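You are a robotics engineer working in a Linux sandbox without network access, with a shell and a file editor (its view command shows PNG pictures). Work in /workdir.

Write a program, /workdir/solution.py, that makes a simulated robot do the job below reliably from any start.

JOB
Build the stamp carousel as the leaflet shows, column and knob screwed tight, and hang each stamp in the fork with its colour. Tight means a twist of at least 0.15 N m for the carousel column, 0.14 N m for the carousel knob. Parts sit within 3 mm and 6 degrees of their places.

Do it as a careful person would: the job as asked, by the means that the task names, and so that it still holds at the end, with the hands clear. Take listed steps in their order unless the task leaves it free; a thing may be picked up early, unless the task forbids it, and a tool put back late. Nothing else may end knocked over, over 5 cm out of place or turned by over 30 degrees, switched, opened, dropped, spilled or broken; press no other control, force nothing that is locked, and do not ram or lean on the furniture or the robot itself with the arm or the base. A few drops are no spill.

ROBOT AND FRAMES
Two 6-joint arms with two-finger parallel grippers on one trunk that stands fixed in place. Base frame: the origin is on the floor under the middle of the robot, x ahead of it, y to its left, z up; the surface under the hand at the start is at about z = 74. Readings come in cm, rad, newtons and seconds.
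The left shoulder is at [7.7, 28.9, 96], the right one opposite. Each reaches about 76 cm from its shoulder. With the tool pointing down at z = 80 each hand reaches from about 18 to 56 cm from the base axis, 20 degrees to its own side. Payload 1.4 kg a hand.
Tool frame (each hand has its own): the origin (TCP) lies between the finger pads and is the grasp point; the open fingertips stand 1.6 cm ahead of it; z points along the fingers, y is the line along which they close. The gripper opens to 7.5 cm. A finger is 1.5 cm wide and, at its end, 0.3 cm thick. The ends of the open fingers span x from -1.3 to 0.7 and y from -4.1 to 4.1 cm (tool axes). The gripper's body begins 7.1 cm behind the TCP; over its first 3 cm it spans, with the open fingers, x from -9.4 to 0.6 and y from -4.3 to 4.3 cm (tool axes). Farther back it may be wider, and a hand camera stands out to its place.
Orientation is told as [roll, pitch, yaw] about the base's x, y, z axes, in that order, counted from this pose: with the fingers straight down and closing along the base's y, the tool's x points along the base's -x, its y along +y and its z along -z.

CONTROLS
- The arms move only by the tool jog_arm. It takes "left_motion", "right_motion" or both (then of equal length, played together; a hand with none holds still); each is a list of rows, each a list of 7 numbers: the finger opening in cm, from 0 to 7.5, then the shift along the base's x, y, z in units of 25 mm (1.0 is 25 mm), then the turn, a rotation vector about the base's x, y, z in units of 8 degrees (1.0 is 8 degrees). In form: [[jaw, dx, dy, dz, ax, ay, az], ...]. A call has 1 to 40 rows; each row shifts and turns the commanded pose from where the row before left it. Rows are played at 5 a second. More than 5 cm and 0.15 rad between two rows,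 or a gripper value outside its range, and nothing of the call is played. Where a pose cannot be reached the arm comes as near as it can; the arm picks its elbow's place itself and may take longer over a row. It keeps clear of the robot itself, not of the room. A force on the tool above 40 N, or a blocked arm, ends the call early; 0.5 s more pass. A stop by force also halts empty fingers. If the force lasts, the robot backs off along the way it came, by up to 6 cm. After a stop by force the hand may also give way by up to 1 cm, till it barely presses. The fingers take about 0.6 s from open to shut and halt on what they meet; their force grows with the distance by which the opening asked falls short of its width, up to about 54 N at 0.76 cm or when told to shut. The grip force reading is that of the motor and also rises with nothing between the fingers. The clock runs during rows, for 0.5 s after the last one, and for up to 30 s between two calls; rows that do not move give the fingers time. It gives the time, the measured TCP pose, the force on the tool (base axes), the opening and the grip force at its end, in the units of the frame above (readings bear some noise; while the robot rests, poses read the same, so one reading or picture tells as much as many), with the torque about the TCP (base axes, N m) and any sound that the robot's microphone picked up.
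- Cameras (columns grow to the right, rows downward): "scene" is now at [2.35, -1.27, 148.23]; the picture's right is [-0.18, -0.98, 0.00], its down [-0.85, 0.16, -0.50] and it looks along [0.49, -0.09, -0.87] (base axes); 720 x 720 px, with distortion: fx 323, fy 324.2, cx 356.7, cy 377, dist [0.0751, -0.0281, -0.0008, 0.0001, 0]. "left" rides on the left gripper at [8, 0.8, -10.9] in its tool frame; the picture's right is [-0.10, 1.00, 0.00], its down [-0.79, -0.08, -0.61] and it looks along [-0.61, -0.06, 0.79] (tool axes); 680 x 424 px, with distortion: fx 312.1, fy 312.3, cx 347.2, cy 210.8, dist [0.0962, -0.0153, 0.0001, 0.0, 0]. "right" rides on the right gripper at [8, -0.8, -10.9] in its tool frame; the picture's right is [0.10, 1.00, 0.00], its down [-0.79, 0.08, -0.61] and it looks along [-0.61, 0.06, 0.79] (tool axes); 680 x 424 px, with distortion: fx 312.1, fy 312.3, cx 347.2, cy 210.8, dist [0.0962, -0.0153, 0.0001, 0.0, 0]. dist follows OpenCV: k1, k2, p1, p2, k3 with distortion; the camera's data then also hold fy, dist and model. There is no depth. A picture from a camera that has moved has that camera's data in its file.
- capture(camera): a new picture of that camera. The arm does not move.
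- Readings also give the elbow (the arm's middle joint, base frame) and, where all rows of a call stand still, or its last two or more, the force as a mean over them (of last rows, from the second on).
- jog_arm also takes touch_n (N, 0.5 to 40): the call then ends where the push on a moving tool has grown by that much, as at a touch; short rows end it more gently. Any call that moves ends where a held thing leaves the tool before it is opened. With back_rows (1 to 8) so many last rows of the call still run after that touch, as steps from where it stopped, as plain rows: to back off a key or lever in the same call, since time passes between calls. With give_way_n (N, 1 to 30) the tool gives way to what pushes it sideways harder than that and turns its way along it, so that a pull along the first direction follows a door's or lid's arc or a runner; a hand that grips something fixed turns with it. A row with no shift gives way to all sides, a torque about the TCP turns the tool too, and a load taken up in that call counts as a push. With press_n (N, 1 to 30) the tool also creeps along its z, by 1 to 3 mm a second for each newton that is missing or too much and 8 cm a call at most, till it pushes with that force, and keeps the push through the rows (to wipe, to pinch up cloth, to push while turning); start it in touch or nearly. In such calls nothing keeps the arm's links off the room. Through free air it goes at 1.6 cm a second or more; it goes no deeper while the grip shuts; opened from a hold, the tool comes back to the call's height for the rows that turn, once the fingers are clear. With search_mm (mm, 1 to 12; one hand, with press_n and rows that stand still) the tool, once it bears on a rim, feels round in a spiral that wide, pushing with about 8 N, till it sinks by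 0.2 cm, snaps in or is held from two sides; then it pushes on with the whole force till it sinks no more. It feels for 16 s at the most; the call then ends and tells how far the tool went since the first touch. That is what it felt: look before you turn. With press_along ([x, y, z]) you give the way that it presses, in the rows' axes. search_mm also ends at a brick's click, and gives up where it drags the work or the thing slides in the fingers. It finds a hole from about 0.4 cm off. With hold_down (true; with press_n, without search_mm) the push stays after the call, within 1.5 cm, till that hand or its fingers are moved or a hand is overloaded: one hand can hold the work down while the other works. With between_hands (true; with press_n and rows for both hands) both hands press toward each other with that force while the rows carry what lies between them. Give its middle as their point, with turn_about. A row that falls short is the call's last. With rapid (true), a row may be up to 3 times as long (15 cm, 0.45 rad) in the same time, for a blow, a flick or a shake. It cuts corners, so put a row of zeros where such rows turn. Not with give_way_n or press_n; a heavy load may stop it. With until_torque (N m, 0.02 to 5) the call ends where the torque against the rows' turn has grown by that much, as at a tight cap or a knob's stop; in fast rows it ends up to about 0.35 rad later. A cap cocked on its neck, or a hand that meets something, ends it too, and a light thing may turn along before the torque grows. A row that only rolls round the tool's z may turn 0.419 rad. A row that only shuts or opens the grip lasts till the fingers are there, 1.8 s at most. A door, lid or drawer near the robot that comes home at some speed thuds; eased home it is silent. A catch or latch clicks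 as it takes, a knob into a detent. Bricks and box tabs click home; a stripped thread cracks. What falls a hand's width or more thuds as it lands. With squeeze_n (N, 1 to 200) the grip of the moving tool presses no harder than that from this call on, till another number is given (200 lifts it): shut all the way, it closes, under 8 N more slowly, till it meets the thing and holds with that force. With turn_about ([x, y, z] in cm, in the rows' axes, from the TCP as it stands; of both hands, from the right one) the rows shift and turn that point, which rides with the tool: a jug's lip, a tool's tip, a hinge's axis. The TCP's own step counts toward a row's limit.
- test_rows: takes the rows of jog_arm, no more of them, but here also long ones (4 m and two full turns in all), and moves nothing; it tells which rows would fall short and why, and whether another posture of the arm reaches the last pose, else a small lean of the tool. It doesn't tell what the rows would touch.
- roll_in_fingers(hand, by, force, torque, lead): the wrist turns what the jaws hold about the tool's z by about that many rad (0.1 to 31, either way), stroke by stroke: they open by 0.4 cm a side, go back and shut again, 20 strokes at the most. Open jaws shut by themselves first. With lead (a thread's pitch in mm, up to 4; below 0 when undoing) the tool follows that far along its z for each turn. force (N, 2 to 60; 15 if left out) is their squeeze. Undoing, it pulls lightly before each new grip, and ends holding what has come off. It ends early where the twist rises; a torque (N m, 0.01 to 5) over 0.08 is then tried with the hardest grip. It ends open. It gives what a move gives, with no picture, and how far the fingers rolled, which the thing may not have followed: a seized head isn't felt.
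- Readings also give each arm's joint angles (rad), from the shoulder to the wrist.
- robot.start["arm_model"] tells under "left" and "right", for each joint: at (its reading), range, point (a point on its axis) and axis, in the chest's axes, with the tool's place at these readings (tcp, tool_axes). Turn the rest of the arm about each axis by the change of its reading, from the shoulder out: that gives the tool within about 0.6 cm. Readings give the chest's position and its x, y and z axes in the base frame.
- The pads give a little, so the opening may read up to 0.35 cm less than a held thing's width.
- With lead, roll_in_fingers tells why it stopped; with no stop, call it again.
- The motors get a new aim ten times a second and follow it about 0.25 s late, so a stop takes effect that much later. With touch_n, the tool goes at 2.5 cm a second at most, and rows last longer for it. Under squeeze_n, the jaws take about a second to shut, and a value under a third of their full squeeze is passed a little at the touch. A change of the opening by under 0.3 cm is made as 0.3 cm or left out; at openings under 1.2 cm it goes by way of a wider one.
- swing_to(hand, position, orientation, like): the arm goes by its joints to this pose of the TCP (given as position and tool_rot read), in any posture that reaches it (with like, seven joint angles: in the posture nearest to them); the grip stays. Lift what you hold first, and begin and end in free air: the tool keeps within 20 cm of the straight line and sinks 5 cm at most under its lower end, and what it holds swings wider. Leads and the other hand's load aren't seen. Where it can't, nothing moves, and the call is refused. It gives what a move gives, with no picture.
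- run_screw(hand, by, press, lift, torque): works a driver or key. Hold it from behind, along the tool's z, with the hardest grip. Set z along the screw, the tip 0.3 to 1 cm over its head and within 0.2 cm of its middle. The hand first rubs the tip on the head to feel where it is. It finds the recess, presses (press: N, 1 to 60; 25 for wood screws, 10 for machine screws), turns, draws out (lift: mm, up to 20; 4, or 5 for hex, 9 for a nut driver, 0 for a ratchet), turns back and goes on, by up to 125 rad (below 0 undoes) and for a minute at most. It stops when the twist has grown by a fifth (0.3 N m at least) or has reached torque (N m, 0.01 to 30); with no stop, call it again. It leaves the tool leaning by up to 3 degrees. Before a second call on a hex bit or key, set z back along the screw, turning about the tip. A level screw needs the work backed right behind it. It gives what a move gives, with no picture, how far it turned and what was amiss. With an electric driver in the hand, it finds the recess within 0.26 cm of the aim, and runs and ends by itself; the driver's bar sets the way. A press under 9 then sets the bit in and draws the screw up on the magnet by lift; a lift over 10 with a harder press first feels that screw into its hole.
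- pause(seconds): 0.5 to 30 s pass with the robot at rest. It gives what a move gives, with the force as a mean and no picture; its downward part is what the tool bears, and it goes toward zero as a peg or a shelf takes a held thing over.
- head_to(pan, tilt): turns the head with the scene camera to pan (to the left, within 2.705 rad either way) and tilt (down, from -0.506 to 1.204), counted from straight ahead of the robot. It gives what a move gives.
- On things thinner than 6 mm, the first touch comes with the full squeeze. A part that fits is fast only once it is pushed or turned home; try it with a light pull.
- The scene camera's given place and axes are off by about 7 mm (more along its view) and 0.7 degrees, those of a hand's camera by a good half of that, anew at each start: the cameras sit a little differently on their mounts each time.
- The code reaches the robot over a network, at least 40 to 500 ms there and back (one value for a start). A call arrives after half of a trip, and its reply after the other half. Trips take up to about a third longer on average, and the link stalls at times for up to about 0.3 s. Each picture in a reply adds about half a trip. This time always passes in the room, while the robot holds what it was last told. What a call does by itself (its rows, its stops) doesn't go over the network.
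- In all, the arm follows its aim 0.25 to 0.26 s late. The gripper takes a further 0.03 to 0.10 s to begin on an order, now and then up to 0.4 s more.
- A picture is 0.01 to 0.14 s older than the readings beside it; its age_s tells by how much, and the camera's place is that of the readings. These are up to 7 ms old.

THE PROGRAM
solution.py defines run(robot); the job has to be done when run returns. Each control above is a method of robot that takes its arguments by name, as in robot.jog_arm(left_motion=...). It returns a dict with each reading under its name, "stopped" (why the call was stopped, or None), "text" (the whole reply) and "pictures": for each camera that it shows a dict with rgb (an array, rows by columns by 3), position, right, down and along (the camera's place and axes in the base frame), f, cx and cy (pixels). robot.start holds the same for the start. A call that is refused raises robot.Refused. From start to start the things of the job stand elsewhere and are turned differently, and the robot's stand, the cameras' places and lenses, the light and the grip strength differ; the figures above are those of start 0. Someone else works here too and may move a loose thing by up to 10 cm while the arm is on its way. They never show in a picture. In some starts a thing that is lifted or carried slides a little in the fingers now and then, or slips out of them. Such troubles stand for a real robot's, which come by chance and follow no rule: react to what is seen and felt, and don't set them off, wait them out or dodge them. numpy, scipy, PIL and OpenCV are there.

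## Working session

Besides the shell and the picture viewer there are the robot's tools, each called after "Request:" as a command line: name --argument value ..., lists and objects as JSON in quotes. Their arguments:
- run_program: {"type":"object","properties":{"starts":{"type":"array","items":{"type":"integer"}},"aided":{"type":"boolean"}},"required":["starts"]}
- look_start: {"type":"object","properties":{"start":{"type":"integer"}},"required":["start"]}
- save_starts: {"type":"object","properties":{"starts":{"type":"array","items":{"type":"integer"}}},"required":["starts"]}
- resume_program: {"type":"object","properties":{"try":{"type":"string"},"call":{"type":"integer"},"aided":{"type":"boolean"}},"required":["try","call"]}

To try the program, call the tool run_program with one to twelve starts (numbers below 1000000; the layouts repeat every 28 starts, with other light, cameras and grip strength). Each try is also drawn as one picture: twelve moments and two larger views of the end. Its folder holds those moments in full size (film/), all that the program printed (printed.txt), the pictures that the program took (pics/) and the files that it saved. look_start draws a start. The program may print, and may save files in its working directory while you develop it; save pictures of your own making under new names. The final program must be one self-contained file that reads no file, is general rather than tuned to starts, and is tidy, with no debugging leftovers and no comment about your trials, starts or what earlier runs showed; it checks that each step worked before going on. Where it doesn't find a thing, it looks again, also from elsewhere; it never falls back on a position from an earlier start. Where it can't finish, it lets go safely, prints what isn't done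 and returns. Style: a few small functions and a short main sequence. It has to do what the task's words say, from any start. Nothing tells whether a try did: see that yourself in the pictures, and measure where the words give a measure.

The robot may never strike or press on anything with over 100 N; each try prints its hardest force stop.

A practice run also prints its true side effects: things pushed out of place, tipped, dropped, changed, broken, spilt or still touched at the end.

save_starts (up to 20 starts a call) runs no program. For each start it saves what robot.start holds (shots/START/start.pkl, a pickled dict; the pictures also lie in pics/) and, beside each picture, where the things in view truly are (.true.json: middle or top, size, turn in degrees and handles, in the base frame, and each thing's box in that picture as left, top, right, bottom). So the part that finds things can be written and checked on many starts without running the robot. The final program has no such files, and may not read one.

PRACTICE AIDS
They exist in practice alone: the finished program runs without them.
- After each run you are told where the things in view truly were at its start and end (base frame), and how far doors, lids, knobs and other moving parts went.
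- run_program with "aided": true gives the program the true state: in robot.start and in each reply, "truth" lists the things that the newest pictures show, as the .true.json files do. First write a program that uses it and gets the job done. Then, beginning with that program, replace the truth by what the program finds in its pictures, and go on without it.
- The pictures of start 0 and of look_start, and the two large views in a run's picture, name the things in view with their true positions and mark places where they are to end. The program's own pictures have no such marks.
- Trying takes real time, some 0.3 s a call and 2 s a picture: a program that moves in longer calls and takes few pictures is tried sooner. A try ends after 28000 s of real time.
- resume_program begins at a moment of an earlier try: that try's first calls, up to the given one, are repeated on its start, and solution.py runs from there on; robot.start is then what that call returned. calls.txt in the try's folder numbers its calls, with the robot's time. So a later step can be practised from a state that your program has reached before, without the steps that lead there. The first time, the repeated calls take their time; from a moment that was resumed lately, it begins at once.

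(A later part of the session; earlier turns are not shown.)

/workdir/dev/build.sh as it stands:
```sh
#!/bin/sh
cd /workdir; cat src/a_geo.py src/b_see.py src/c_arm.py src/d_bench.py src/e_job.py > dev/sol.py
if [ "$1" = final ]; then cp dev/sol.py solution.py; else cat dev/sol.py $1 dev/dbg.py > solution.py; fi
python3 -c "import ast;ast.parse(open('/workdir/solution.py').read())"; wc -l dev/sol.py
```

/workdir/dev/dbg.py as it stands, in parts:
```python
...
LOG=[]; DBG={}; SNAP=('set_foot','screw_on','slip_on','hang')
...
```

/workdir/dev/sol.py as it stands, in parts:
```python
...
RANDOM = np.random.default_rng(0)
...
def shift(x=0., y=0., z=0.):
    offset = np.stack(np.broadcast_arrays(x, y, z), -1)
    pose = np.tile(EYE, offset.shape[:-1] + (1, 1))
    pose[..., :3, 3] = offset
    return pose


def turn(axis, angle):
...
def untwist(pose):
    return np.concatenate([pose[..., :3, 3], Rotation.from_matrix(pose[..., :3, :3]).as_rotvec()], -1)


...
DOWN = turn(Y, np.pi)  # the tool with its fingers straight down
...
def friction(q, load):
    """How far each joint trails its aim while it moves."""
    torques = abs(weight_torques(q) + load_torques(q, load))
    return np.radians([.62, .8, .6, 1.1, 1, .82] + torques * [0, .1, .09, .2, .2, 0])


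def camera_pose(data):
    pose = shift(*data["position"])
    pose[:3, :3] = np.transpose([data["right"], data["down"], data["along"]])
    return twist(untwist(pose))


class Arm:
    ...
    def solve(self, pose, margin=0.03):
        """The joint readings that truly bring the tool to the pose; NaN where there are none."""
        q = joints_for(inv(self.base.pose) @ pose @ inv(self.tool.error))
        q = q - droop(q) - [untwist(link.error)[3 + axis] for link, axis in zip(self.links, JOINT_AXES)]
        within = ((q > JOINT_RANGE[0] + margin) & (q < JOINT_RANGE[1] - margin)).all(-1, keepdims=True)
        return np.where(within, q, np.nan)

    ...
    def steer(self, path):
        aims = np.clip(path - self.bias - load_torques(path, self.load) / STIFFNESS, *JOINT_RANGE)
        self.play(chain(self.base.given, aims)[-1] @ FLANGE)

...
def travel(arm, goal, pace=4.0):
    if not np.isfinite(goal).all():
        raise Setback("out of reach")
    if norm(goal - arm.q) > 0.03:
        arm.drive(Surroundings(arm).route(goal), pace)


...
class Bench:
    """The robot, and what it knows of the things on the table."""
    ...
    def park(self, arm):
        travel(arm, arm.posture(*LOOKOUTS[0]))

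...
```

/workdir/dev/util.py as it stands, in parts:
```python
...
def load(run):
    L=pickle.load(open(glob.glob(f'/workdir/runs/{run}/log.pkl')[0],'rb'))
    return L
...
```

View /workdir/start0/pics/000_scene.png

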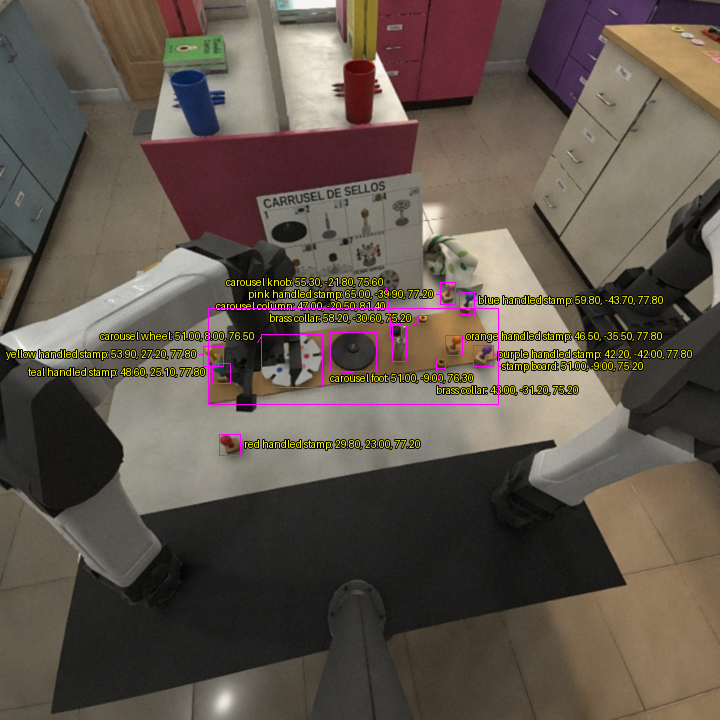

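View /workdir/runs/015_start0/film.png

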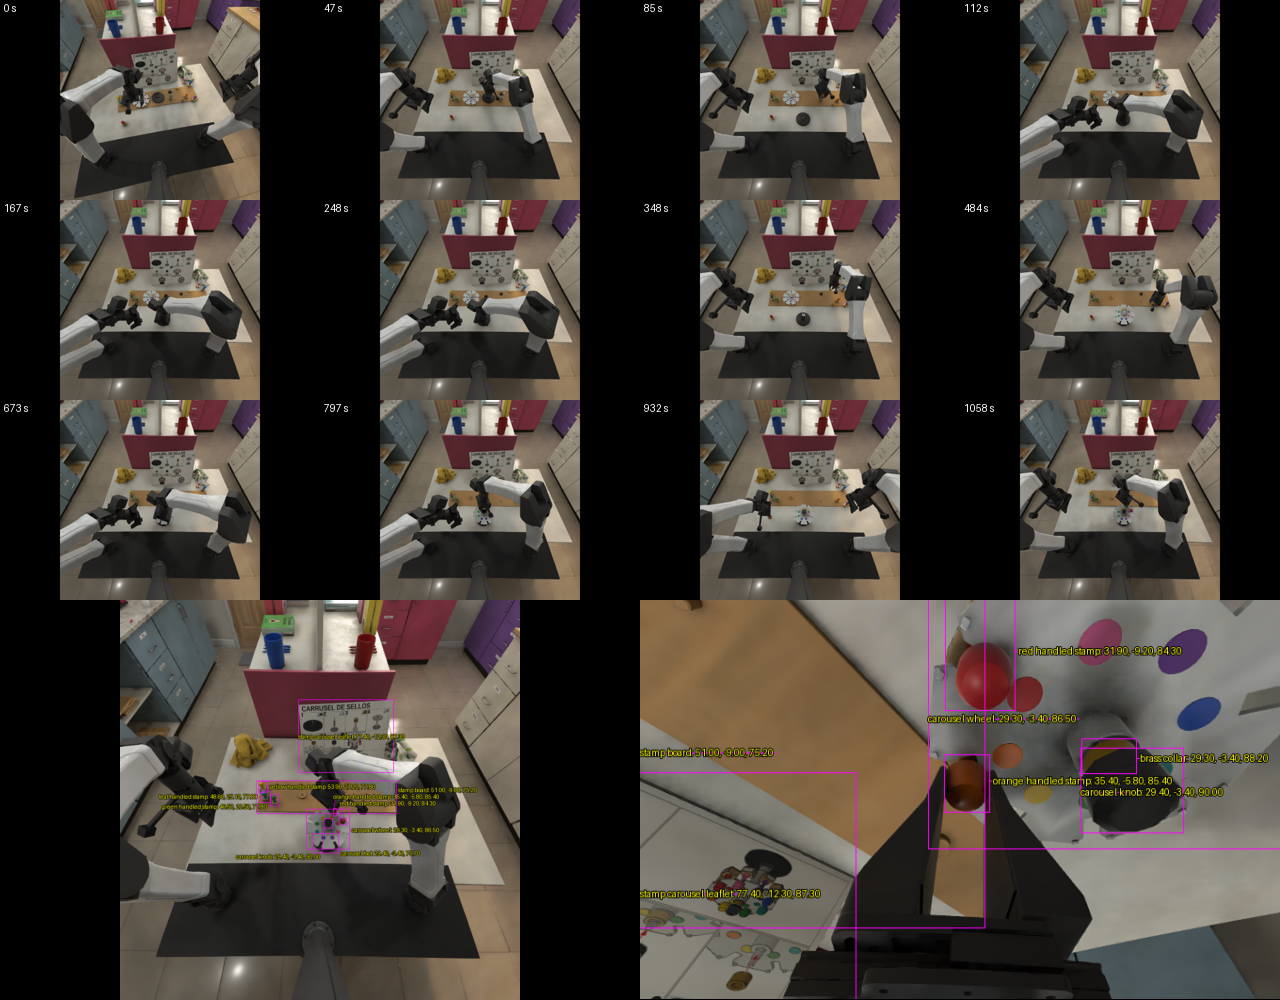

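```bash
cd /workdir; sh dev/build.sh; cd dev; python3 lg.py 015_start0 384 476 red,orange,wheel
```

```text
1259 dev/sol.py
384 LOOK r whee:1.01/.8 red:.97/1.0 |red [29.8,23.0,77.2] t0 e[.46,-.09,-.01] t0 y101/1 |ora [46.5,-35.5,77.8] t0 e[.29,-.31,-.04] t0 y-90/0 |whe [29.4,-3.4,86.5] t0 e[.28,-.11,.04] t0 y-68/0
385 880s r 14 26.8,-35.7,97.1 g5.3 F0,0,0 T0.01   
386 881s l 2 23.1,14.4,91.4 g4.7 F0,-1,0 T0.00   
387 885s l 14 30.3,22.8,84.9 g4.7 F0,1,1 T0.00   
388 LOOK l red:.77/1.0 |red [29.8,23.0,77.2] t0 e[.47,-.09,-.01] t0 y101/1 |ora [46.5,-35.5,77.8] t0 e[.29,-.31,-.04] t0 y-90/0 |whe [29.4,-3.4,86.5] t0 e[.27,-.1,.04] t0 y-68/0
389 889s l 8 29.9,22.9,80.4 g4.7 F-1,-1,0 T0.02   
390 LOOK l red:.64/1.0 |red [29.8,23.0,77.2] t0 e[.46,-.09,-.01] t0 y101/1 |ora [46.5,-35.5,77.8] t0 e[.3,-.31,-.04] t0 y-90/0 |whe [29.4,-3.4,86.5] t0 e[.27,-.09,.04] t0 y-68/0
391 892s l 9 29.9,22.9,80.5 g4.7 F0,0,0 T-0.05   
392 894s l 7 29.7,23.0,80.4 g4.7 F-1,1,-1 T-0.01   
393 896s l 2 29.7,23.0,80.4 g2.1 F0,0,1 T-0.02   
394 898s l 6 29.9,23.0,83.5 g2.1 F-1,0,0 T0.00   
395 LOOK l red:.99/.7 |red [30.1,22.9,80.4] t1 e[.41,-.03,.01] t2 y101/0 |ora [46.5,-35.5,77.8] t0 e[.3,-.31,-.04] t0 y-90/0 |whe [29.4,-3.4,86.5] t0 e[.27,-.09,.04] t0 y-68/0
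396 900s l 5 29.6,24.1,82.7 g2.1 F1,0,-1 T0.02   
397 LOOK l red:.96/.7 |red [29.7,24.2,79.5] t1 e[.44,-.14,.07] t0 y100/0 |ora [46.5,-35.5,77.8] t0 e[.3,-.31,-.04] t0 y-90/0 |whe [29.4,-3.4,86.5] t0 e[.26,-.08,.04] t0 y-68/0
398 903s l 7 29.7,24.1,81.8 g2.1 F0,2,0 T-0.01   
399 905s l 7 29.5,24.1,81.2 g2.1 F0,-1,0 T0.01   
400 907s l 7 29.5,24.0,80.3 g2.1 F0,0,4 T-0.01   
401 908s l 1 29.5,24.0,80.4 g2.1 F-1,0,2 T0.00   
402 910s l 2 29.4,24.0,80.4 g4.7 F-2,0,1 T-0.01   
403 912s l 7 30.2,23.6,84.9 g4.7 F2,0,-1 T0.01   
404 LOOK l red:.83/1.0 |red [29.4,24.1,77.2] t0 e[.46,-.04,-.0] t0 y101/0 |ora [46.5,-35.5,77.8] t0 e[.3,-.31,-.04] t0 y-90/0 |whe [29.4,-3.4,86.5] t0 e[.27,-.08,.04] t0 y-68/0
405 915s l 2 30.2,23.6,84.9 g4.7 F2,0,0 T-0.03   
406 918s l 9 27.8,24.0,84.5 g4.7 F0,-1,1 T0.02   
407 LOOK l red:.93/1.0 |red [29.4,24.1,77.2] t0 e[.46,-.03,-.0] t0 y101/0 |ora [46.5,-35.5,77.8] t0 e[.3,-.31,-.04] t0 y-90/0 |whe [29.4,-3.4,86.5] t0 e[.27,-.08,.04] t0 y-68/0
408 921s l 7 29.1,24.0,79.9 g4.7 F2,-1,-1 T-0.01   
409 LOOK l red:.86/1.0 |red [29.4,24.1,77.2] t0 e[.47,-.04,-.0] t0 y101/0 |ora [46.5,-35.5,77.8] t0 e[.3,-.31,-.04] t0 y-90/0 |whe [29.4,-3.4,86.5] t0 e[.28,-.08,.04] t0 y-68/0
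410 924s l 7 29.2,24.0,80.1 g4.7 F-1,0,0 T-0.01   
411 926s l 7 29.2,23.9,80.1 g4.7 F1,0,0 T-0.01   
412 929s l 7 29.1,24.1,80.3 g4.7 F0,0,-1 T0.02   
413 930s l 2 29.1,24.1,80.3 g2.1 F1,0,1 T0.03   
414 932s l 7 29.1,24.1,83.4 g2.1 F0,0,-1 T0.01   
415 LOOK l red:1.03/.8 |red [29.4,24.1,80.3] t0 e[.5,-.04,.02] t0 y101/0 |ora [46.5,-35.5,77.8] t0 e[.3,-.31,-.04] t0 y-90/0 |whe [29.4,-3.4,86.5] t0 e[.28,-.08,.04] t0 y-68/0
416 940s l 30 33.6,-12.4,88.1 g2.1 F-1,3,-2 T0.00   
417 LOOK l red:1.07/.7 |red [34.0,-12.9,84.6] t1 e[.27,-.15,-.11] t1 y22/0 |ora [46.5,-35.5,77.8] t0 e[.28,-.32,-.04] t0 y-90/0 |whe [29.4,-3.4,86.5] t0 e[.31,-.08,.04] t0 y-68/0
418 943s l 7 32.9,-11.2,88.1 g2.1 F1,-2,0 T-0.01   
419 945s l 7 32.8,-11.3,88.2 g2.1 F1,1,-1 T0.01   
420 948s l 10 32.8,-11.2,88.5 g2.1 F0,1,0 T-0.02   
421 950s l 7 32.9,-11.5,88.8 g2.1 F0,-1,-1 T0.00   
422 953s l 12 31.7,-9.1,89.3 g2.1 F0,0,-1 T0.02   
423 LOOK l whee:.98/.4 red:1.10/.3 |red [31.9,-9.7,85.9] t1 e[.39,-.19,-.07] t1 y22/0 |ora [46.5,-35.5,77.8] t0 e[.28,-.32,-.04] t0 y-90/0 |whe [29.4,-3.4,86.5] t0 e[.31,-.08,.04] t0 y-67/0
424 957s l 9 31.8,-8.8,88.9 g2.1 F-2,1,0 T-0.01   
425 959s l 7 31.7,-8.9,88.8 g2.1 F-2,2,0 T-0.01   
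426 961s l 8 31.8,-9.0,88.1 g2.1 F0,0,-1 T0.01   
427 963s l 7 31.9,-9.0,88.3 g2.1 F-2,2,0 T0.02   
428 965s l 6 31.7,-8.7,87.6 g2.1 F0,0,0 T0.00   
429 966s l 1 31.8,-8.7,87.6 g2.1 F0,0,1 T0.05   
430 968s l 2 31.8,-8.7,87.6 g4.7 F0,-1,-1 T0.01   
431 970s l 8 31.4,-7.0,91.7 g4.7 F-1,0,-1 T-0.01   
432 LOOK l whee:.89/.5 |red [31.9,-9.3,84.3] t0 e[.27,-.19,-.01] t0 y23/0 |ora [46.5,-35.5,77.8] t0 e[.28,-.32,-.04] t0 y-90/0 |whe [29.4,-3.4,86.5] t0 e[.3,-.08,.04] t0 y-67/0
433 979s l 18 26.5,36.0,96.8 g4.7 F0,-1,0 T0.02   
434 980s r 2 26.9,-35.6,97.1 g4.7 F0,0,0 T0.01   
435 983s r 10 46.0,-35.4,85.2 g4.7 F0,1,1 T-0.01   
436 LOOK r oran:.90/1.0 |red [31.9,-9.3,84.3] t0 e[.27,-.19,-.01] t0 y23/0 |ora [46.5,-35.5,77.8] t0 e[.29,-.31,-.04] t0 y-90/0 |whe [29.4,-3.4,86.5] t0 e[.31,-.08,.04] t0 y-67/0
437 986s r 7 46.5,-35.4,80.7 g4.7 F-1,0,0 T0.00   
438 LOOK r oran:.53/1.0 |red [31.9,-9.3,84.3] t0 e[.28,-.19,-.01] t0 y23/0 |ora [46.5,-35.5,77.8] t0 e[.29,-.31,-.04] t0 y-90/0 |whe [29.4,-3.4,86.5] t0 e[.31,-.09,.04] t0 y-67/0
439 989s r 7 46.5,-35.4,80.7 g4.7 F2,1,0 T0.02   
440 991s r 7 46.4,-35.3,80.6 g4.7 F0,0,-1 T0.01   
441 993s r 7 46.0,-35.4,80.5 g4.7 F1,0,-1 T-0.02   
442 995s r 7 46.3,-35.5,81.1 g4.7 F-2,0,0 T0.00   
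443 997s r 2 46.4,-35.5,81.2 g2.1 F-2,0,1 T-0.01   
444 999s r 7 46.5,-35.5,84.4 g2.1 F2,0,0 T-0.04   
445 LOOK r oran:.73/.8 |red [31.9,-9.3,84.3] t0 e[.28,-.19,-.01] t0 y23/0 |ora [46.6,-35.5,81.0] t1 e[.35,-.3,.03] t1 y-90/0 |whe [29.4,-3.4,86.5] t0 e[.31,-.09,.04] t0 y-67/0
446 1002s r 10 29.7,-23.7,83.5 g2.1 F0,-1,0 T-0.01   
447 LOOK r oran:.75/.8 red:1.02/.8 |red [31.9,-9.3,84.3] t0 e[.34,-.05,.01] t0 y23/0 |ora [29.9,-23.7,80.1] t0 e[.25,-.19,.03] t1 y-70/0 |whe [29.4,-3.4,86.5] t0 e[.3,-.08,.04] t0 y-67/0
448 1005s r 7 29.9,-23.6,82.2 g2.1 F0,0,1 T0.01   
449 1008s r 7 29.8,-23.7,81.7 g2.1 F0,0,0 T-0.01   
450 1010s r 7 29.5,-23.8,81.3 g2.1 F0,0,-1 T-0.01   
451 1012s r 7 29.1,-23.9,80.5 g2.1 F-1,0,5 T0.02   
452 1013s r 1 29.1,-23.9,80.5 g2.1 F0,1,3 T-0.03   
453 1014s r 2 29.1,-23.9,80.5 g4.7 F0,0,0 T-0.05   
454 1017s r 8 29.0,-24.1,84.9 g4.7 F0,0,0 T0.01   
455 LOOK r whee:1.05/.3 oran:.78/1.0 red:1.09/.5 |red [31.9,-9.3,84.3] t0 e[.39,.0,-.01] t0 y23/0 |ora [29.1,-24.0,77.2] t0 e[.32,-.19,-.0] t0 y-70/-1 |whe [29.4,-3.4,86.5] t0 e[.33,-.09,.04] t0 y-67/0
456 1020s r 2 29.0,-24.1,84.9 g4.7 F0,0,0 T0.00   
457 1023s r 7 28.7,-24.0,84.7 g4.7 F2,1,0 T0.02   
458 LOOK r oran:.80/1.0 red:1.05/.7 |red [31.9,-9.3,84.3] t0 e[.4,.01,-.01] t0 y23/0 |ora [29.1,-24.0,77.2] t0 e[.32,-.18,-.0] t0 y-70/0 |whe [29.4,-3.4,86.5] t0 e[.33,-.09,.04] t0 y-67/0
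459 1026s r 7 28.7,-24.1,80.0 g4.7 F0,0,0 T0.00   
460 LOOK r oran:.55/1.0 red:.99/.3 |red [31.9,-9.3,84.3] t0 e[.4,.02,-.01] t0 y23/0 |ora [29.1,-24.0,77.2] t0 e[.32,-.18,.0] t0 y-70/0 |whe [29.4,-3.4,86.5] t0 e[.33,-.09,.04] t0 y-67/0
461 1029s r 7 28.8,-24.1,80.2 g4.7 F0,0,1 T0.00   
462 1031s r 7 28.8,-24.1,80.2 g4.7 F0,-1,0 T0.01   
463 1033s r 7 28.8,-23.9,80.3 g4.7 F-1,0,-1 T0.01   
464 1035s r 2 28.9,-23.8,80.3 g2.1 F0,-2,0 T0.02   
465 1037s r 7 29.1,-23.8,83.5 g2.1 F0,-1,0 T-0.01   
466 LOOK r oran:.81/.8 red:1.00/.7 |red [31.9,-9.3,84.3] t0 e[.41,.03,-.02] t0 y23/0 |ora [29.3,-24.0,80.3] t0 e[.32,-.11,.1] t1 y-69/0 |whe [29.4,-3.4,86.5] t0 e[.33,-.09,.04] t0 y-67/0
467 1044s r 22 39.1,-7.0,88.4 g2.1 F2,0,0 T-0.04   
468 LOOK r whee:1.07/.5 red:.97/.4 oran:.73/.8 |red [31.9,-9.3,84.3] t0 e[.35,-.05,.02] t0 y23/0 |ora [39.4,-7.1,85.1] t0 e[.4,-.15,.09] t1 y-23/0 |whe [29.4,-3.4,86.5] t0 e[.33,-.09,.05] t0 y-67/0
469 1047s r 7 37.8,-6.9,87.7 g2.1 F0,0,-1 T0.01   
470 1049s r 7 37.7,-6.8,88.0 g2.1 F1,1,0 T0.03   
471 1051s r 7 37.6,-6.7,88.2 g2.1 F2,1,0 T0.00   
472 1054s r 7 37.7,-6.8,88.5 g2.1 F-1,-1,-1 T0.00   
473 1057s r 11 35.1,-5.7,88.7 g2.1 F-1,-1,0 T-0.03   
474 LOOK r whee:1.08/.5 red:1.15/.6 |red [31.9,-9.2,84.3] t0 e[.39,-.15,.04] t0 y24/0 |ora [35.4,-5.8,85.4] t0 e[.39,-.12,.03] t1 y-23/0 |whe [29.3,-3.4,86.5] t0 e[.42,-.09,.05] t0 y-67/0
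475 LOOK r whee:1.04/.5 red:1.13/.5 |red [31.9,-9.2,84.3] t0 e[.4,-.15,.05] t0 y24/0 |ora [35.4,-5.8,85.4] t0 e[.4,-.12,.03] t1 y-23/0 |whe [29.3,-3.4,86.5] t0 e[.42,-.09,.05] t0 y-67/0
```

```bash
cd /workdir; cat > dev/x4.py <<'EOF'

def settle2(self, pose, first, rows, gain):
    q = self.solve(pose, -0.05); out=[]
    def err():
        d=(self.tool.pose - pose)[:3, 3]; out.append('%.2f/%.2f'%(norm(d[:2]),d[2])); return d
    lead = np.zeros(6); err(); J=[]
    for _ in range(5):
        miss = q - self.q
        lead = np.where(miss * lead > 0, lead + gain*miss, first * np.tanh(miss/1e-3) * friction(q, self.load))
        self.steer(np.array([q + lead] * rows)); d=err(); J.append((lead/friction(q,0),np.degrees(q-self.q)))
        if norm(d*[1,1,.5])<.05: break
    self.steer(self.q[None]); d=err()
    print(first,rows,gain,' '.join(out).replace('0.','.')); DBG.setdefault('J',[]).append(J); LOG[-1]['J']=J
    return d,len(out)-2
def run(robot):
    b=Bench(robot); a=b.right
    b.park(b.left)
    for P in (shift(30,-3,92)@DOWN, shift(55,-30,92)@turn(Y,-.6)@DOWN):
        travel(a,a.solve(P))
        for v in ((.7,1,1),(.7,2,1),(.6,1,1.3)):
            R=[settle2(a,shift(*RANDOM.normal(size=3)*.22)@P,*v) for i in range(7)]
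            print('RMS',v,np.sqrt(np.mean([r[0]**2 for r in R],0)),np.mean([r[1] for r in R]))
EOF
sh dev/build.sh dev/x4.py
```

```text
1259 dev/sol.py
```

Request:
run_program --starts '[0]' --aided true

```text
start 0: the program ran to its end; ended at 265 s after 242 calls; force stops 0; side effects: none; picture: runs/018_start0/film.png
truly, at the start (base frame, cm): carousel foot middle [51.0, -9.0, 76.3], turned -90.0 degrees; brass collar middle [58.2, -30.6, 75.2], turned 89.0 degrees; brass collar middle [43.0, -31.2, 75.2], turned -101.0 degrees; red handled stamp middle [29.8, 23.0, 77.2], turned 101.0 degrees; orange handled stamp middle [46.5, -35.5, 77.8], turned -90.0 degrees; yellow handled stamp middle [53.9, 27.2, 77.8], turned -16.0 degrees; green handled stamp middle [46.5, 20.5, 77.8], turned -90.0 degrees; teal handled stamp middle [48.6, 25.1, 77.8], turned -5.0 degrees; blue handled stamp middle [59.8, -43.7, 77.8], turned 57.0 degrees; purple handled stamp middle [42.2, -42.0, 77.8], turned 134.0 degrees; pink handled stamp middle [65.0, -39.9, 77.2], turned 7.0 degrees; carousel wheel middle [51.0, 8.0, 76.5], turned -90.0 degrees; carousel column middle [47.0, -20.5, 81.4], turned -90.0 degrees; carousel knob middle [55.3, -21.8, 75.6], turned 11.0 degrees; stamp board middle [51.0, -9.0, 75.2], turned -90.0 degrees
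truly, at the end (base frame, cm): carousel foot middle [51.0, -9.0, 76.3], turned -90.0 degrees; brass collar middle [58.2, -30.6, 75.2], turned 89.0 degrees; brass collar middle [43.0, -31.2, 75.2], turned -101.0 degrees; red handled stamp middle [29.8, 23.0, 77.2], turned 101.0 degrees; orange handled stamp middle [46.5, -35.5, 77.8], turned -90.0 degrees; yellow handled stamp middle [53.9, 27.2, 77.8], turned -16.0 degrees; green handled stamp middle [46.5, 20.5, 77.8], turned -90.0 degrees; teal handled stamp middle [48.6, 25.1, 77.8], turned -5.0 degrees; blue handled stamp middle [59.8, -43.7, 77.8], turned 57.0 degrees; purple handled stamp middle [42.2, -42.0, 77.8], turned 134.0 degrees; pink handled stamp middle [65.0, -39.9, 77.2], turned 7.0 degrees; carousel wheel middle [51.0, 8.0, 76.5], turned -90.0 degrees; carousel column middle [47.0, -20.5, 81.4], turned -90.0 degrees; carousel knob middle [55.3, -21.8, 75.6], turned 11.0 degrees; stamp board middle [51.0, -9.0, 75.2], turned -90.0 degrees; stamp carousel leaflet middle [77.4, -12.3, 87.3], turned -85.0 degrees
.09
0.7 2 1 .15/.15 .03/.13 .25/.25 .14/.17 .05/.07 .05/-.03 .04/.02
0.7 2 1 .38/-.20 .11/.18 .12/.12 .22/.01 .16/.08 .25/.13 .22/.10
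0.7 2 1 .17/.19 .14/.04 .13/.05 .16/.02 .11/.04 .14/-.08 .13/-.04
0.7 2 1 .24/-.16 .05/.16 .11/.23 .01/-.26 .11/.28 .15/.22 .15/.26
0.7 2 1 .33/.16 .15/.29 .08/.08 .11/.09 .14/.08 .16/.04 .13/.08
0.7 2 1 .60/-.08 .15/-.10 .22/.42 .13/.14 .21/-.01 .12/.04 .08/.06
RMS (0.7, 2, 1) [0.06 0.11 0.12] 4.571428571428571
0.6 1 1.3 .39/.34 .18/.28 .15/.15 .04/-.20 .07/-.06 .10/.27 .11/.28
0.6 1 1.3 .48/-.10 .17/-.10 .14/.01 .21/.10 .13/.07 .10/.02 .15/.07
0.6 1 1.3 .41/.42 .23/.34 .07/-.17 .16/.00 .12/.04 .10/-.05 .06/-.07
0.6 1 1.3 .68/-.13 .16/.31 .01/.10 .11/.08 .04/-.12 .14/.07 .19/.09
0.6 1 1.3 .11/.14 .08/.09 .19/-.05 .19/-.07 .13/-.07 .08/-.07 .06/-.04
0.6 1 1.3 .58/.20 .40/.16 .32/.13 .10/-.06 .05/.13 .02/.07 .07/.11
0.6 1 1.3 .32/-.42 .09/-.21 .06/.24 .11/.22 .17/.20 .20/.06 .18/.06
RMS (0.6, 1, 1.3) [0.09 0.1  0.13] 5.0
0.7 1 1 .09/.14 .07/.11 .23/.09 .04/.08 .33/-.04 .13/.10 .24/.23
0.7 1 1 .29/.03 .23/.14 .11/.34 .51/-.69 .25/.13 .53/1.09 .54/1.17
0.7 1 1 1.40/1.16 .05/-.19 .01/-.04 .02/-.04
0.7 1 1 .74/-.29 .18/.65 .25/-.39 .08/-.04 .23/.26 .25/.31 .26/.35
0.7 1 1 .73/.54 .18/-.12 .16/.02 .21/.03 .25/.36 .14/.08 .06/.10
0.7 1 1 .59/.26 .25/.22 .16/.19 .03/-.27 .28/.40 .09/.28 .24/.01
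0.7 1 1 .60/.29 .38/-.23 .13/-.23 .24/.23 .10/.10 .10/.09 .16/.16
RMS (0.7, 1, 1) [0.25 0.09 0.47] 4.571428571428571
0.7 2 1 .13/-.20 .15/.69 .14/.56 .14/.10 .16/.22 .08/-.32 .17/-.21
0.7 2 1 .49/-.46 .17/.58 .18/-.12 .14/.04 .16/-.07 .08/.58 .08/.59
0.7 2 1 .60/1.06 .09/-.21 .07/-.19 .07/-.08 .06/.06 .22/.32 .22/.39
0.7 2 1 .39/.06 .24/.26 .15/-.16 .27/-.23 .11/-.02 .23/.11 .18/.19
0.7 2 1 .37/.71 .12/.18 .05/-.22 .04/-.17 .18/.12 .15/-.01 .27/-.03
0.7 2 1 .55/-.55 .26/.19 .60/-.23 .25/.37 .17/.05 .31/.11 .33/.19
0.7 2 1 .56/.22 .27/.17 .16/.18 .19/.12 .22/.23 .32/-.42 .31/-.44
RMS (0.7, 2, 1) [0.19 0.15 0.34] 5.0
0.6 1 1.3 .07/-.38 .17/-.09 .20/.22 .20/.11 .06/.04 .21/-.00 .21/.05
0.6 1 1.3 .41/.31 .20/.06 .19/.06 .26/.02 .28/-.07 .30/.68 .23/.62
0.6 1 1.3 .30/.45 .27/.40 .42/-.16 .17/-.22 .20/.07 .07/.05 .09/.16
0.6 1 1.3 .18/-.11 .18/.13 .17/.04 .22/.43 .42/.35 .17/.01 .30/.03
0.6 1 1.3 .08/.09 .08/.05 .12/.05 .06/-.01 .17/.02 .07/-.01 .04/-.00
0.6 1 1.3 .05/.24 .06/.22 .22/.27 .26/-.18 .37/-.31 .06/.02 .10/.20
0.6 1 1.3 .63/.38 .20/-.26 .01/.04 .13/.04
RMS (0.6, 1, 1.3) [0.11 0.14 0.25] 4.571428571428571
[242 265s] real 240 cpu 2 pics 0
```

```bash
cd /workdir/dev; cat > t4.py <<'EOF'
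from util import *
L=load('018_start0')
k=0
for i,e in enumerate(L):
    if 'J' in e:
        k+=1
        if k in (9,11,12,29,30,35):
            print('trial',k)
            for j in range(i-len(e['J'])-1,i+1):
                sd,path,q,bias=L[j]['steer']; q0=L[j-1]['steer'][2]
                print('  aim-q0',np.degrees(path[-1]-q0).round(2),'moved',np.degrees(q-q0).round(2),'rest',np.degrees(path[-1]-q).round(2))
print(np.degrees(friction(q,0)))
EOF
python3 t4.py
```

```text
trial 9
  aim-q0 [0. 0. 0. 0. 0. 0.] moved [ 0.05  0.02  0.04 -0.06 -0.    0.05] rest [-0.05 -0.02 -0.04  0.06  0.   -0.05]
  aim-q0 [ 0.7   1.57 -0.93  0.91 -0.64  0.63] moved [ 0.32  0.12 -0.13  0.17 -0.17  0.03] rest [ 0.38  1.45 -0.8   0.74 -0.47  0.6 ]
  aim-q0 [-0.37  1.71 -0.86 -0.39  0.77  0.66] moved [-0.21  0.11 -0.46 -0.13  0.26  0.02] rest [-0.16  1.6  -0.39 -0.26  0.51  0.64]
  aim-q0 [ 0.58  1.75  1.15  0.83 -0.86  0.68] moved [ 0.2   0.01  0.17  0.02 -0.21 -0.03] rest [ 0.38  1.74  0.98  0.81 -0.65  0.7 ]
  aim-q0 [-0.35  1.88  1.21  0.88  0.57  0.77] moved [-0.17  0.11  0.13  0.13  0.19  0.07] rest [-0.19  1.77  1.08  0.76  0.38  0.7 ]
  aim-q0 [ 0.54  1.79  1.19 -0.61 -0.83  0.71] moved [ 0.2  -0.05  0.28 -0.2  -0.2   0.26] rest [ 0.33  1.84  0.91 -0.41 -0.63  0.45]
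  aim-q0 [0. 0. 0. 0. 0. 0.] moved [-0.08 -0.12  0.06  0.02  0.04 -0.08] rest [ 0.08  0.12 -0.06 -0.02 -0.04  0.08]
trial 11
  aim-q0 [0. 0. 0. 0. 0. 0.] moved [-0.07  0.05 -0.01 -0.   -0.04 -0.07] rest [ 0.07 -0.05  0.01  0.    0.04  0.07]
  aim-q0 [-0.32  1.09  1.11  0.14 -0.78  0.69] moved [-0.23 -0.04  0.41 -0.13 -0.17  0.06] rest [-0.1   1.12  0.7   0.27 -0.61  0.63]
  aim-q0 [ 0.61  1.24 -0.53  0.42  0.63  0.7 ] moved [ 0.33  0.1  -0.14  0.16  0.2  -0.02] rest [ 0.29  1.13 -0.39  0.26  0.43  0.71]
  aim-q0 [-0.57  1.14  0.77 -0.25 -0.83  0.8 ] moved [-0.34 -0.03  0.07 -0.17 -0.2   0.11] rest [-0.23  1.17  0.7  -0.08 -0.63  0.68]
  aim-q0 [ 0.63  1.21  0.72  0.93  0.63 -0.3 ] moved [ 0.34  0.01 -0.02  0.25  0.16 -0.07] rest [ 0.3   1.19  0.73  0.68  0.47 -0.23]
  aim-q0 [-0.56  1.22  0.77 -0.83 -0.75  0.36] moved [-0.32  0.01  0.22 -0.44 -0.12  0.08] rest [-0.24  1.21  0.55 -0.39 -0.63  0.28]
  aim-q0 [0. 0. 0. 0. 0. 0.] moved [-0.01 -0.06  0.   -0.06  0.12 -0.01] rest [ 0.01  0.06 -0.    0.06 -0.12  0.01]
trial 12
  aim-q0 [0. 0. 0. 0. 0. 0.] moved [-0.01 -0.06  0.   -0.06  0.12 -0.01] rest [ 0.01  0.06 -0.    0.06 -0.12  0.01]
  aim-q0 [-0.35  1.95 -2.2   1.77 -0.77 -0.85] moved [-0.07  0.11 -0.95  0.38 -0.11 -0.19] rest [-0.28  1.84 -1.25  1.38 -0.66 -0.67]
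  aim-q0 [ 0.16  2.47 -1.76  1.99  0.11 -0.76] moved [ 0.14  0.28 -0.52  0.81  0.07 -0.2 ] rest [ 0.02  2.2  -1.24  1.17  0.04 -0.56]
  aim-q0 [-0.54  2.56  0.18 -0.99 -0.61  0.66] moved [-0.11  0.79  0.   -0.23 -0.1   0.23] rest [-0.43  1.77  0.18 -0.76 -0.51  0.42]
  aim-q0 [-0.44 -1.63  0.19  0.27  0.43 -0.68] moved [-0.07 -0.84 -0.09 -0.08  0.15 -0.18] rest [-0.37 -0.79  0.29  0.35  0.28 -0.5 ]
  aim-q0 [ 0.39  1.61  0.39  0.45 -0.79  0.5 ] moved [ 0.31  0.09  0.02  0.01 -0.21  0.08] rest [ 0.08  1.52  0.37  0.44 -0.58  0.42]
  aim-q0 [0. 0. 0. 0. 0. 0.] moved [-0.07 -0.01 -0.06  0.04  0.12 -0.07] rest [ 0.07  0.01  0.06 -0.04 -0.12  0.07]
trial 29
  aim-q0 [0. 0. 0. 0. 0. 0.] moved [ 0.07 -0.14  0.1  -0.07 -0.04  0.05] rest [-0.07  0.14 -0.1   0.07  0.04 -0.05]
  aim-q0 [ 0.48 -1.57  0.06  1.25 -0.75  0.88] moved [ 0.09 -1.13  0.02  0.08 -0.27  0.22] rest [ 0.39 -0.44  0.04  1.17 -0.49  0.66]
  aim-q0 [-0.07  2.05 -0.25  1.43  0.87  0.75] moved [-0.13  0.1   0.11 -0.09  0.28  0.08] rest [ 0.06  1.95 -0.35  1.53  0.58  0.67]
  aim-q0 [ 0.54  2.66 -0.47  1.88 -0.79  0.68] moved [ 0.08  0.48 -0.07  0.68 -0.09 -0.03] rest [ 0.46  2.18 -0.41  1.2  -0.7   0.7 ]
  aim-q0 [ 0.5   2.41 -0.46 -1.23 -0.72  0.73] moved [ 0.04 -0.11  0.24 -1.04 -0.14  0.03] rest [ 0.45  2.51 -0.7  -0.18 -0.58  0.7 ]
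  aim-q0 [-0.05  2.85 -0.99  1.63  0.8  -0.03] moved [-0.1   0.72 -0.15  0.29  0.29 -0.08] rest [ 0.05  2.13 -0.84  1.34  0.51  0.05]
  aim-q0 [0. 0. 0. 0. 0. 0.] moved [-0.11 -0.05 -0.13  0.07  0.03 -0.04] rest [ 0.11  0.05  0.13 -0.07 -0.03  0.04]
trial 30
  aim-q0 [0. 0. 0. 0. 0. 0.] moved [-0.11 -0.05 -0.13  0.07  0.03 -0.04] rest [ 0.11  0.05  0.13 -0.07 -0.03  0.04]
  aim-q0 [-0.63  2.08 -3.1   2.41  0.36 -0.78] moved [-0.21  0.13 -2.17  1.01 -0.12  0.01] rest [-0.42  1.96 -0.93  1.4   0.49 -0.79]
  aim-q0 [ 0.15  2.65 -1.06  1.89  0.64 -1.02] moved [ 0.18  0.66  0.09  0.57  0.06 -0.08] rest [-0.04  1.99 -1.15  1.31  0.58 -0.93]
  aim-q0 [-0.6   2.03 -1.37 -0.89  0.68 -1.07] moved [-0.19 -0.03 -0.04 -0.61 -0.07 -0.06] rest [-0.41  2.06 -1.33 -0.27  0.75 -1.01]
  aim-q0 [ 0.2   2.13 -1.51  1.44  0.91 -1.08] moved [ 0.2   0.16 -0.06  0.07  0.05 -0.07] rest [ 0.    1.97 -1.45  1.37  0.86 -1.01]
  aim-q0 [-0.61 -1.25 -1.57  1.83  0.98 -1.01] moved [-0.23 -0.83 -0.05  0.36  0.1  -0.14] rest [-0.37 -0.42 -1.53  1.47  0.88 -0.87]
  aim-q0 [0. 0. 0. 0. 0. 0.] moved [ 0.2  -0.01 -0.01  0.02 -0.16  0.07] rest [-0.2   0.01  0.01 -0.02  0.16 -0.07]
trial 35
  aim-q0 [0. 0. 0. 0. 0. 0.] moved [ 0.01 -0.12  0.05 -0.04  0.06 -0.09] rest [-0.01  0.12 -0.05  0.04 -0.06  0.09]
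  aim-q0 [-1.18  1.82 -1.34  1.43  1.08 -0.95] moved [-0.39  0.13 -0.13  0.11  0.17 -0.08] rest [-0.79  1.69 -1.22  1.32  0.9  -0.87]
  aim-q0 [-1.14  2.12 -1.64  1.73  1.1  -1.16] moved [-0.54 -0.07  0.1  -0.09  0.18 -0.25] rest [-0.6   2.19 -1.74  1.82  0.92 -0.9 ]
  aim-q0 [ 0.62  2.69 -2.26  2.32  0.95 -0.94] moved [ 0.42  0.54 -0.88  0.85 -0.04  0.06] rest [ 0.2   2.15 -1.39  1.47  0.99 -1.  ]
  aim-q0 [-0.67 -0.76  1.15 -1.26  1.06 -1.1 ] moved [-0.4  -0.03 -0.03 -0.4   0.3  -0.42] rest [-0.27 -0.74  1.17 -0.85  0.76 -0.68]
  aim-q0 [ 0.6  -0.75  1.56  0.7  -0.93  0.9 ] moved [ 0.38 -0.02  1.14 -0.15 -0.37  0.36] rest [ 0.22 -0.73  0.42  0.84 -0.56  0.54]
  aim-q0 [0. 0. 0. 0. 0. 0.] moved [-0.04  0.12 -0.18  0.18  0.14 -0.04] rest [ 0.04 -0.12  0.18 -0.18 -0.14  0.04]
[0.62 1.79 1.13 1.29 1.   0.82]
```

```bash
cd /workdir/dev; cat > t4.py <<'EOF'
from util import *
L=load('018_start0')
D=[];A=[];B=[]
for i,e in enumerate(L):
    if 'steer' in e and e['steer'][0]=='right':
        D.append(np.degrees(e['steer'][2]-np.array(e['reply']['right_joint angles'][:2]+e['reply']['right_joint angles'][3:]) if 0 else e['steer'][2]))
        B.append(np.degrees(e['reply']['right_joint angles']))
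        A.append('J' in e)
D=np.array(D);B=np.array(B);A=np.array(A)
print(D[10:13],B[10:13])
print(np.diff(D,axis=0)[A[1:]].std(0),np.diff(B,axis=0)[A[1:]].std(0))
P=np.array([e['reply']['right_position']+e['reply']['right_tool_rot'] for e in L if 'steer' in e and e['steer'][0]=='right'])
print((np.diff(P,axis=0)[A[1:]].std(0)*10).round(3))
P=np.array([e['reply']['left_position']+e['reply']['left_tool_rot'] for e in L if 'steer' in e and e['steer'][0]=='right'])
print((np.diff(P,axis=0).std(0)*10).round(3)); print(P[20:26])
print(L[20]['reply']['text'])
L=load('015_start0')
E=[]
for i,e in enumerate(L[:300]):
    if e['name']=='capture' and 'right' in e['reply']['pictures'] and 'right_motion' in L[i-1]['args']:
        r=L[i-1]['reply']; roll,pitch,yaw=r['right_tool_rot']; pose=shift(*r['right_position'])@turn(Z,yaw)@turn(Y,pitch)@turn(X,roll)@DOWN
        E.append(inv(pose)@camera_pose(e['reply']['pictures']['right']))
E=np.array(E); print((untwist(E@inv(E[0])).std(0)*10).round(3).tolist())
EOF
python3 t4.py
```

```text
[[43.59 27.3  -5.91 68.54  0.25 43.36]
 [43.28 27.36 -5.98 68.54  0.08 43.45]
 [43.37 27.35 -6.04 68.58  0.12 43.48]] [[43.6  27.27  0.   84.   68.58 89.78 43.37]
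 [43.32 27.39  0.   84.   68.53 90.01 43.49]
 [43.32 27.27  0.   84.   68.53 89.78 43.37]]
[0.1  0.08 0.13 0.1  0.07 0.06] [0.12 0.07 0.   0.11 0.1  0.09 0.07]
[0.64 0.67 0.66 0.01 0.02 0.02]
[0.02 0.03 0.01 0.   0.   0.  ]
[[27.11 36.03 97.36  0.01 -0.02 -0.26]
 [27.11 36.03 97.36  0.01 -0.02 -0.26]
 [27.11 36.03 97.36  0.01 -0.02 -0.26]
 [27.11 36.03 97.36  0.01 -0.02 -0.26]
 [27.11 36.03 97.36  0.01 -0.02 -0.26]
 [27.11 36.03 97.36  0.01 -0.02 -0.26]]
time_s: 26.4
left_position: [27.11, 36.03, 97.36]
left_tool_rot: [0.007, -0.021, -0.258]
left_ft_force: [0.1, 0.0, 0.0]
left_wrist_torque: [-0.01, 0.03, 0.02]
left_finger_gap: 7.5
left_grip_force: 0.1
left_joint angles: [-0.194, -0.072, 0.0, 1.916, 1.274, 1.567, -0.452]
left_elbow: [6.09, 30.0, 122.29]
right_position: [30.28, -2.66, 91.98]
right_tool_rot: [0.007, -0.003, 0.002]
right_ft_force: [-0.5, -0.5, -0.9]
right_wrist_torque: [0.01, 0.0, 0.01]
right_finger_gap: 7.5
right_grip_force: 0.0
right_joint angles: [0.761, 0.492, 0.0, 1.447, 1.196, 1.567, 0.757]
right_elbow: [16.49, -20.0, 119.29]
right joints allow a turn about the tool's z of: [1.222, -2.967]
chest position: [-0.01, 0.01, 96.01]
chest axes: [[1.0, 0.0, 0.0], [0.0, 1.0, 0.0], [0.0, 0.0, 1.0]]
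head pan, tilt: [-0.18, 1.049]
[0.189, 0.183, 0.176, 0.009, 0.007, 0.006]
```

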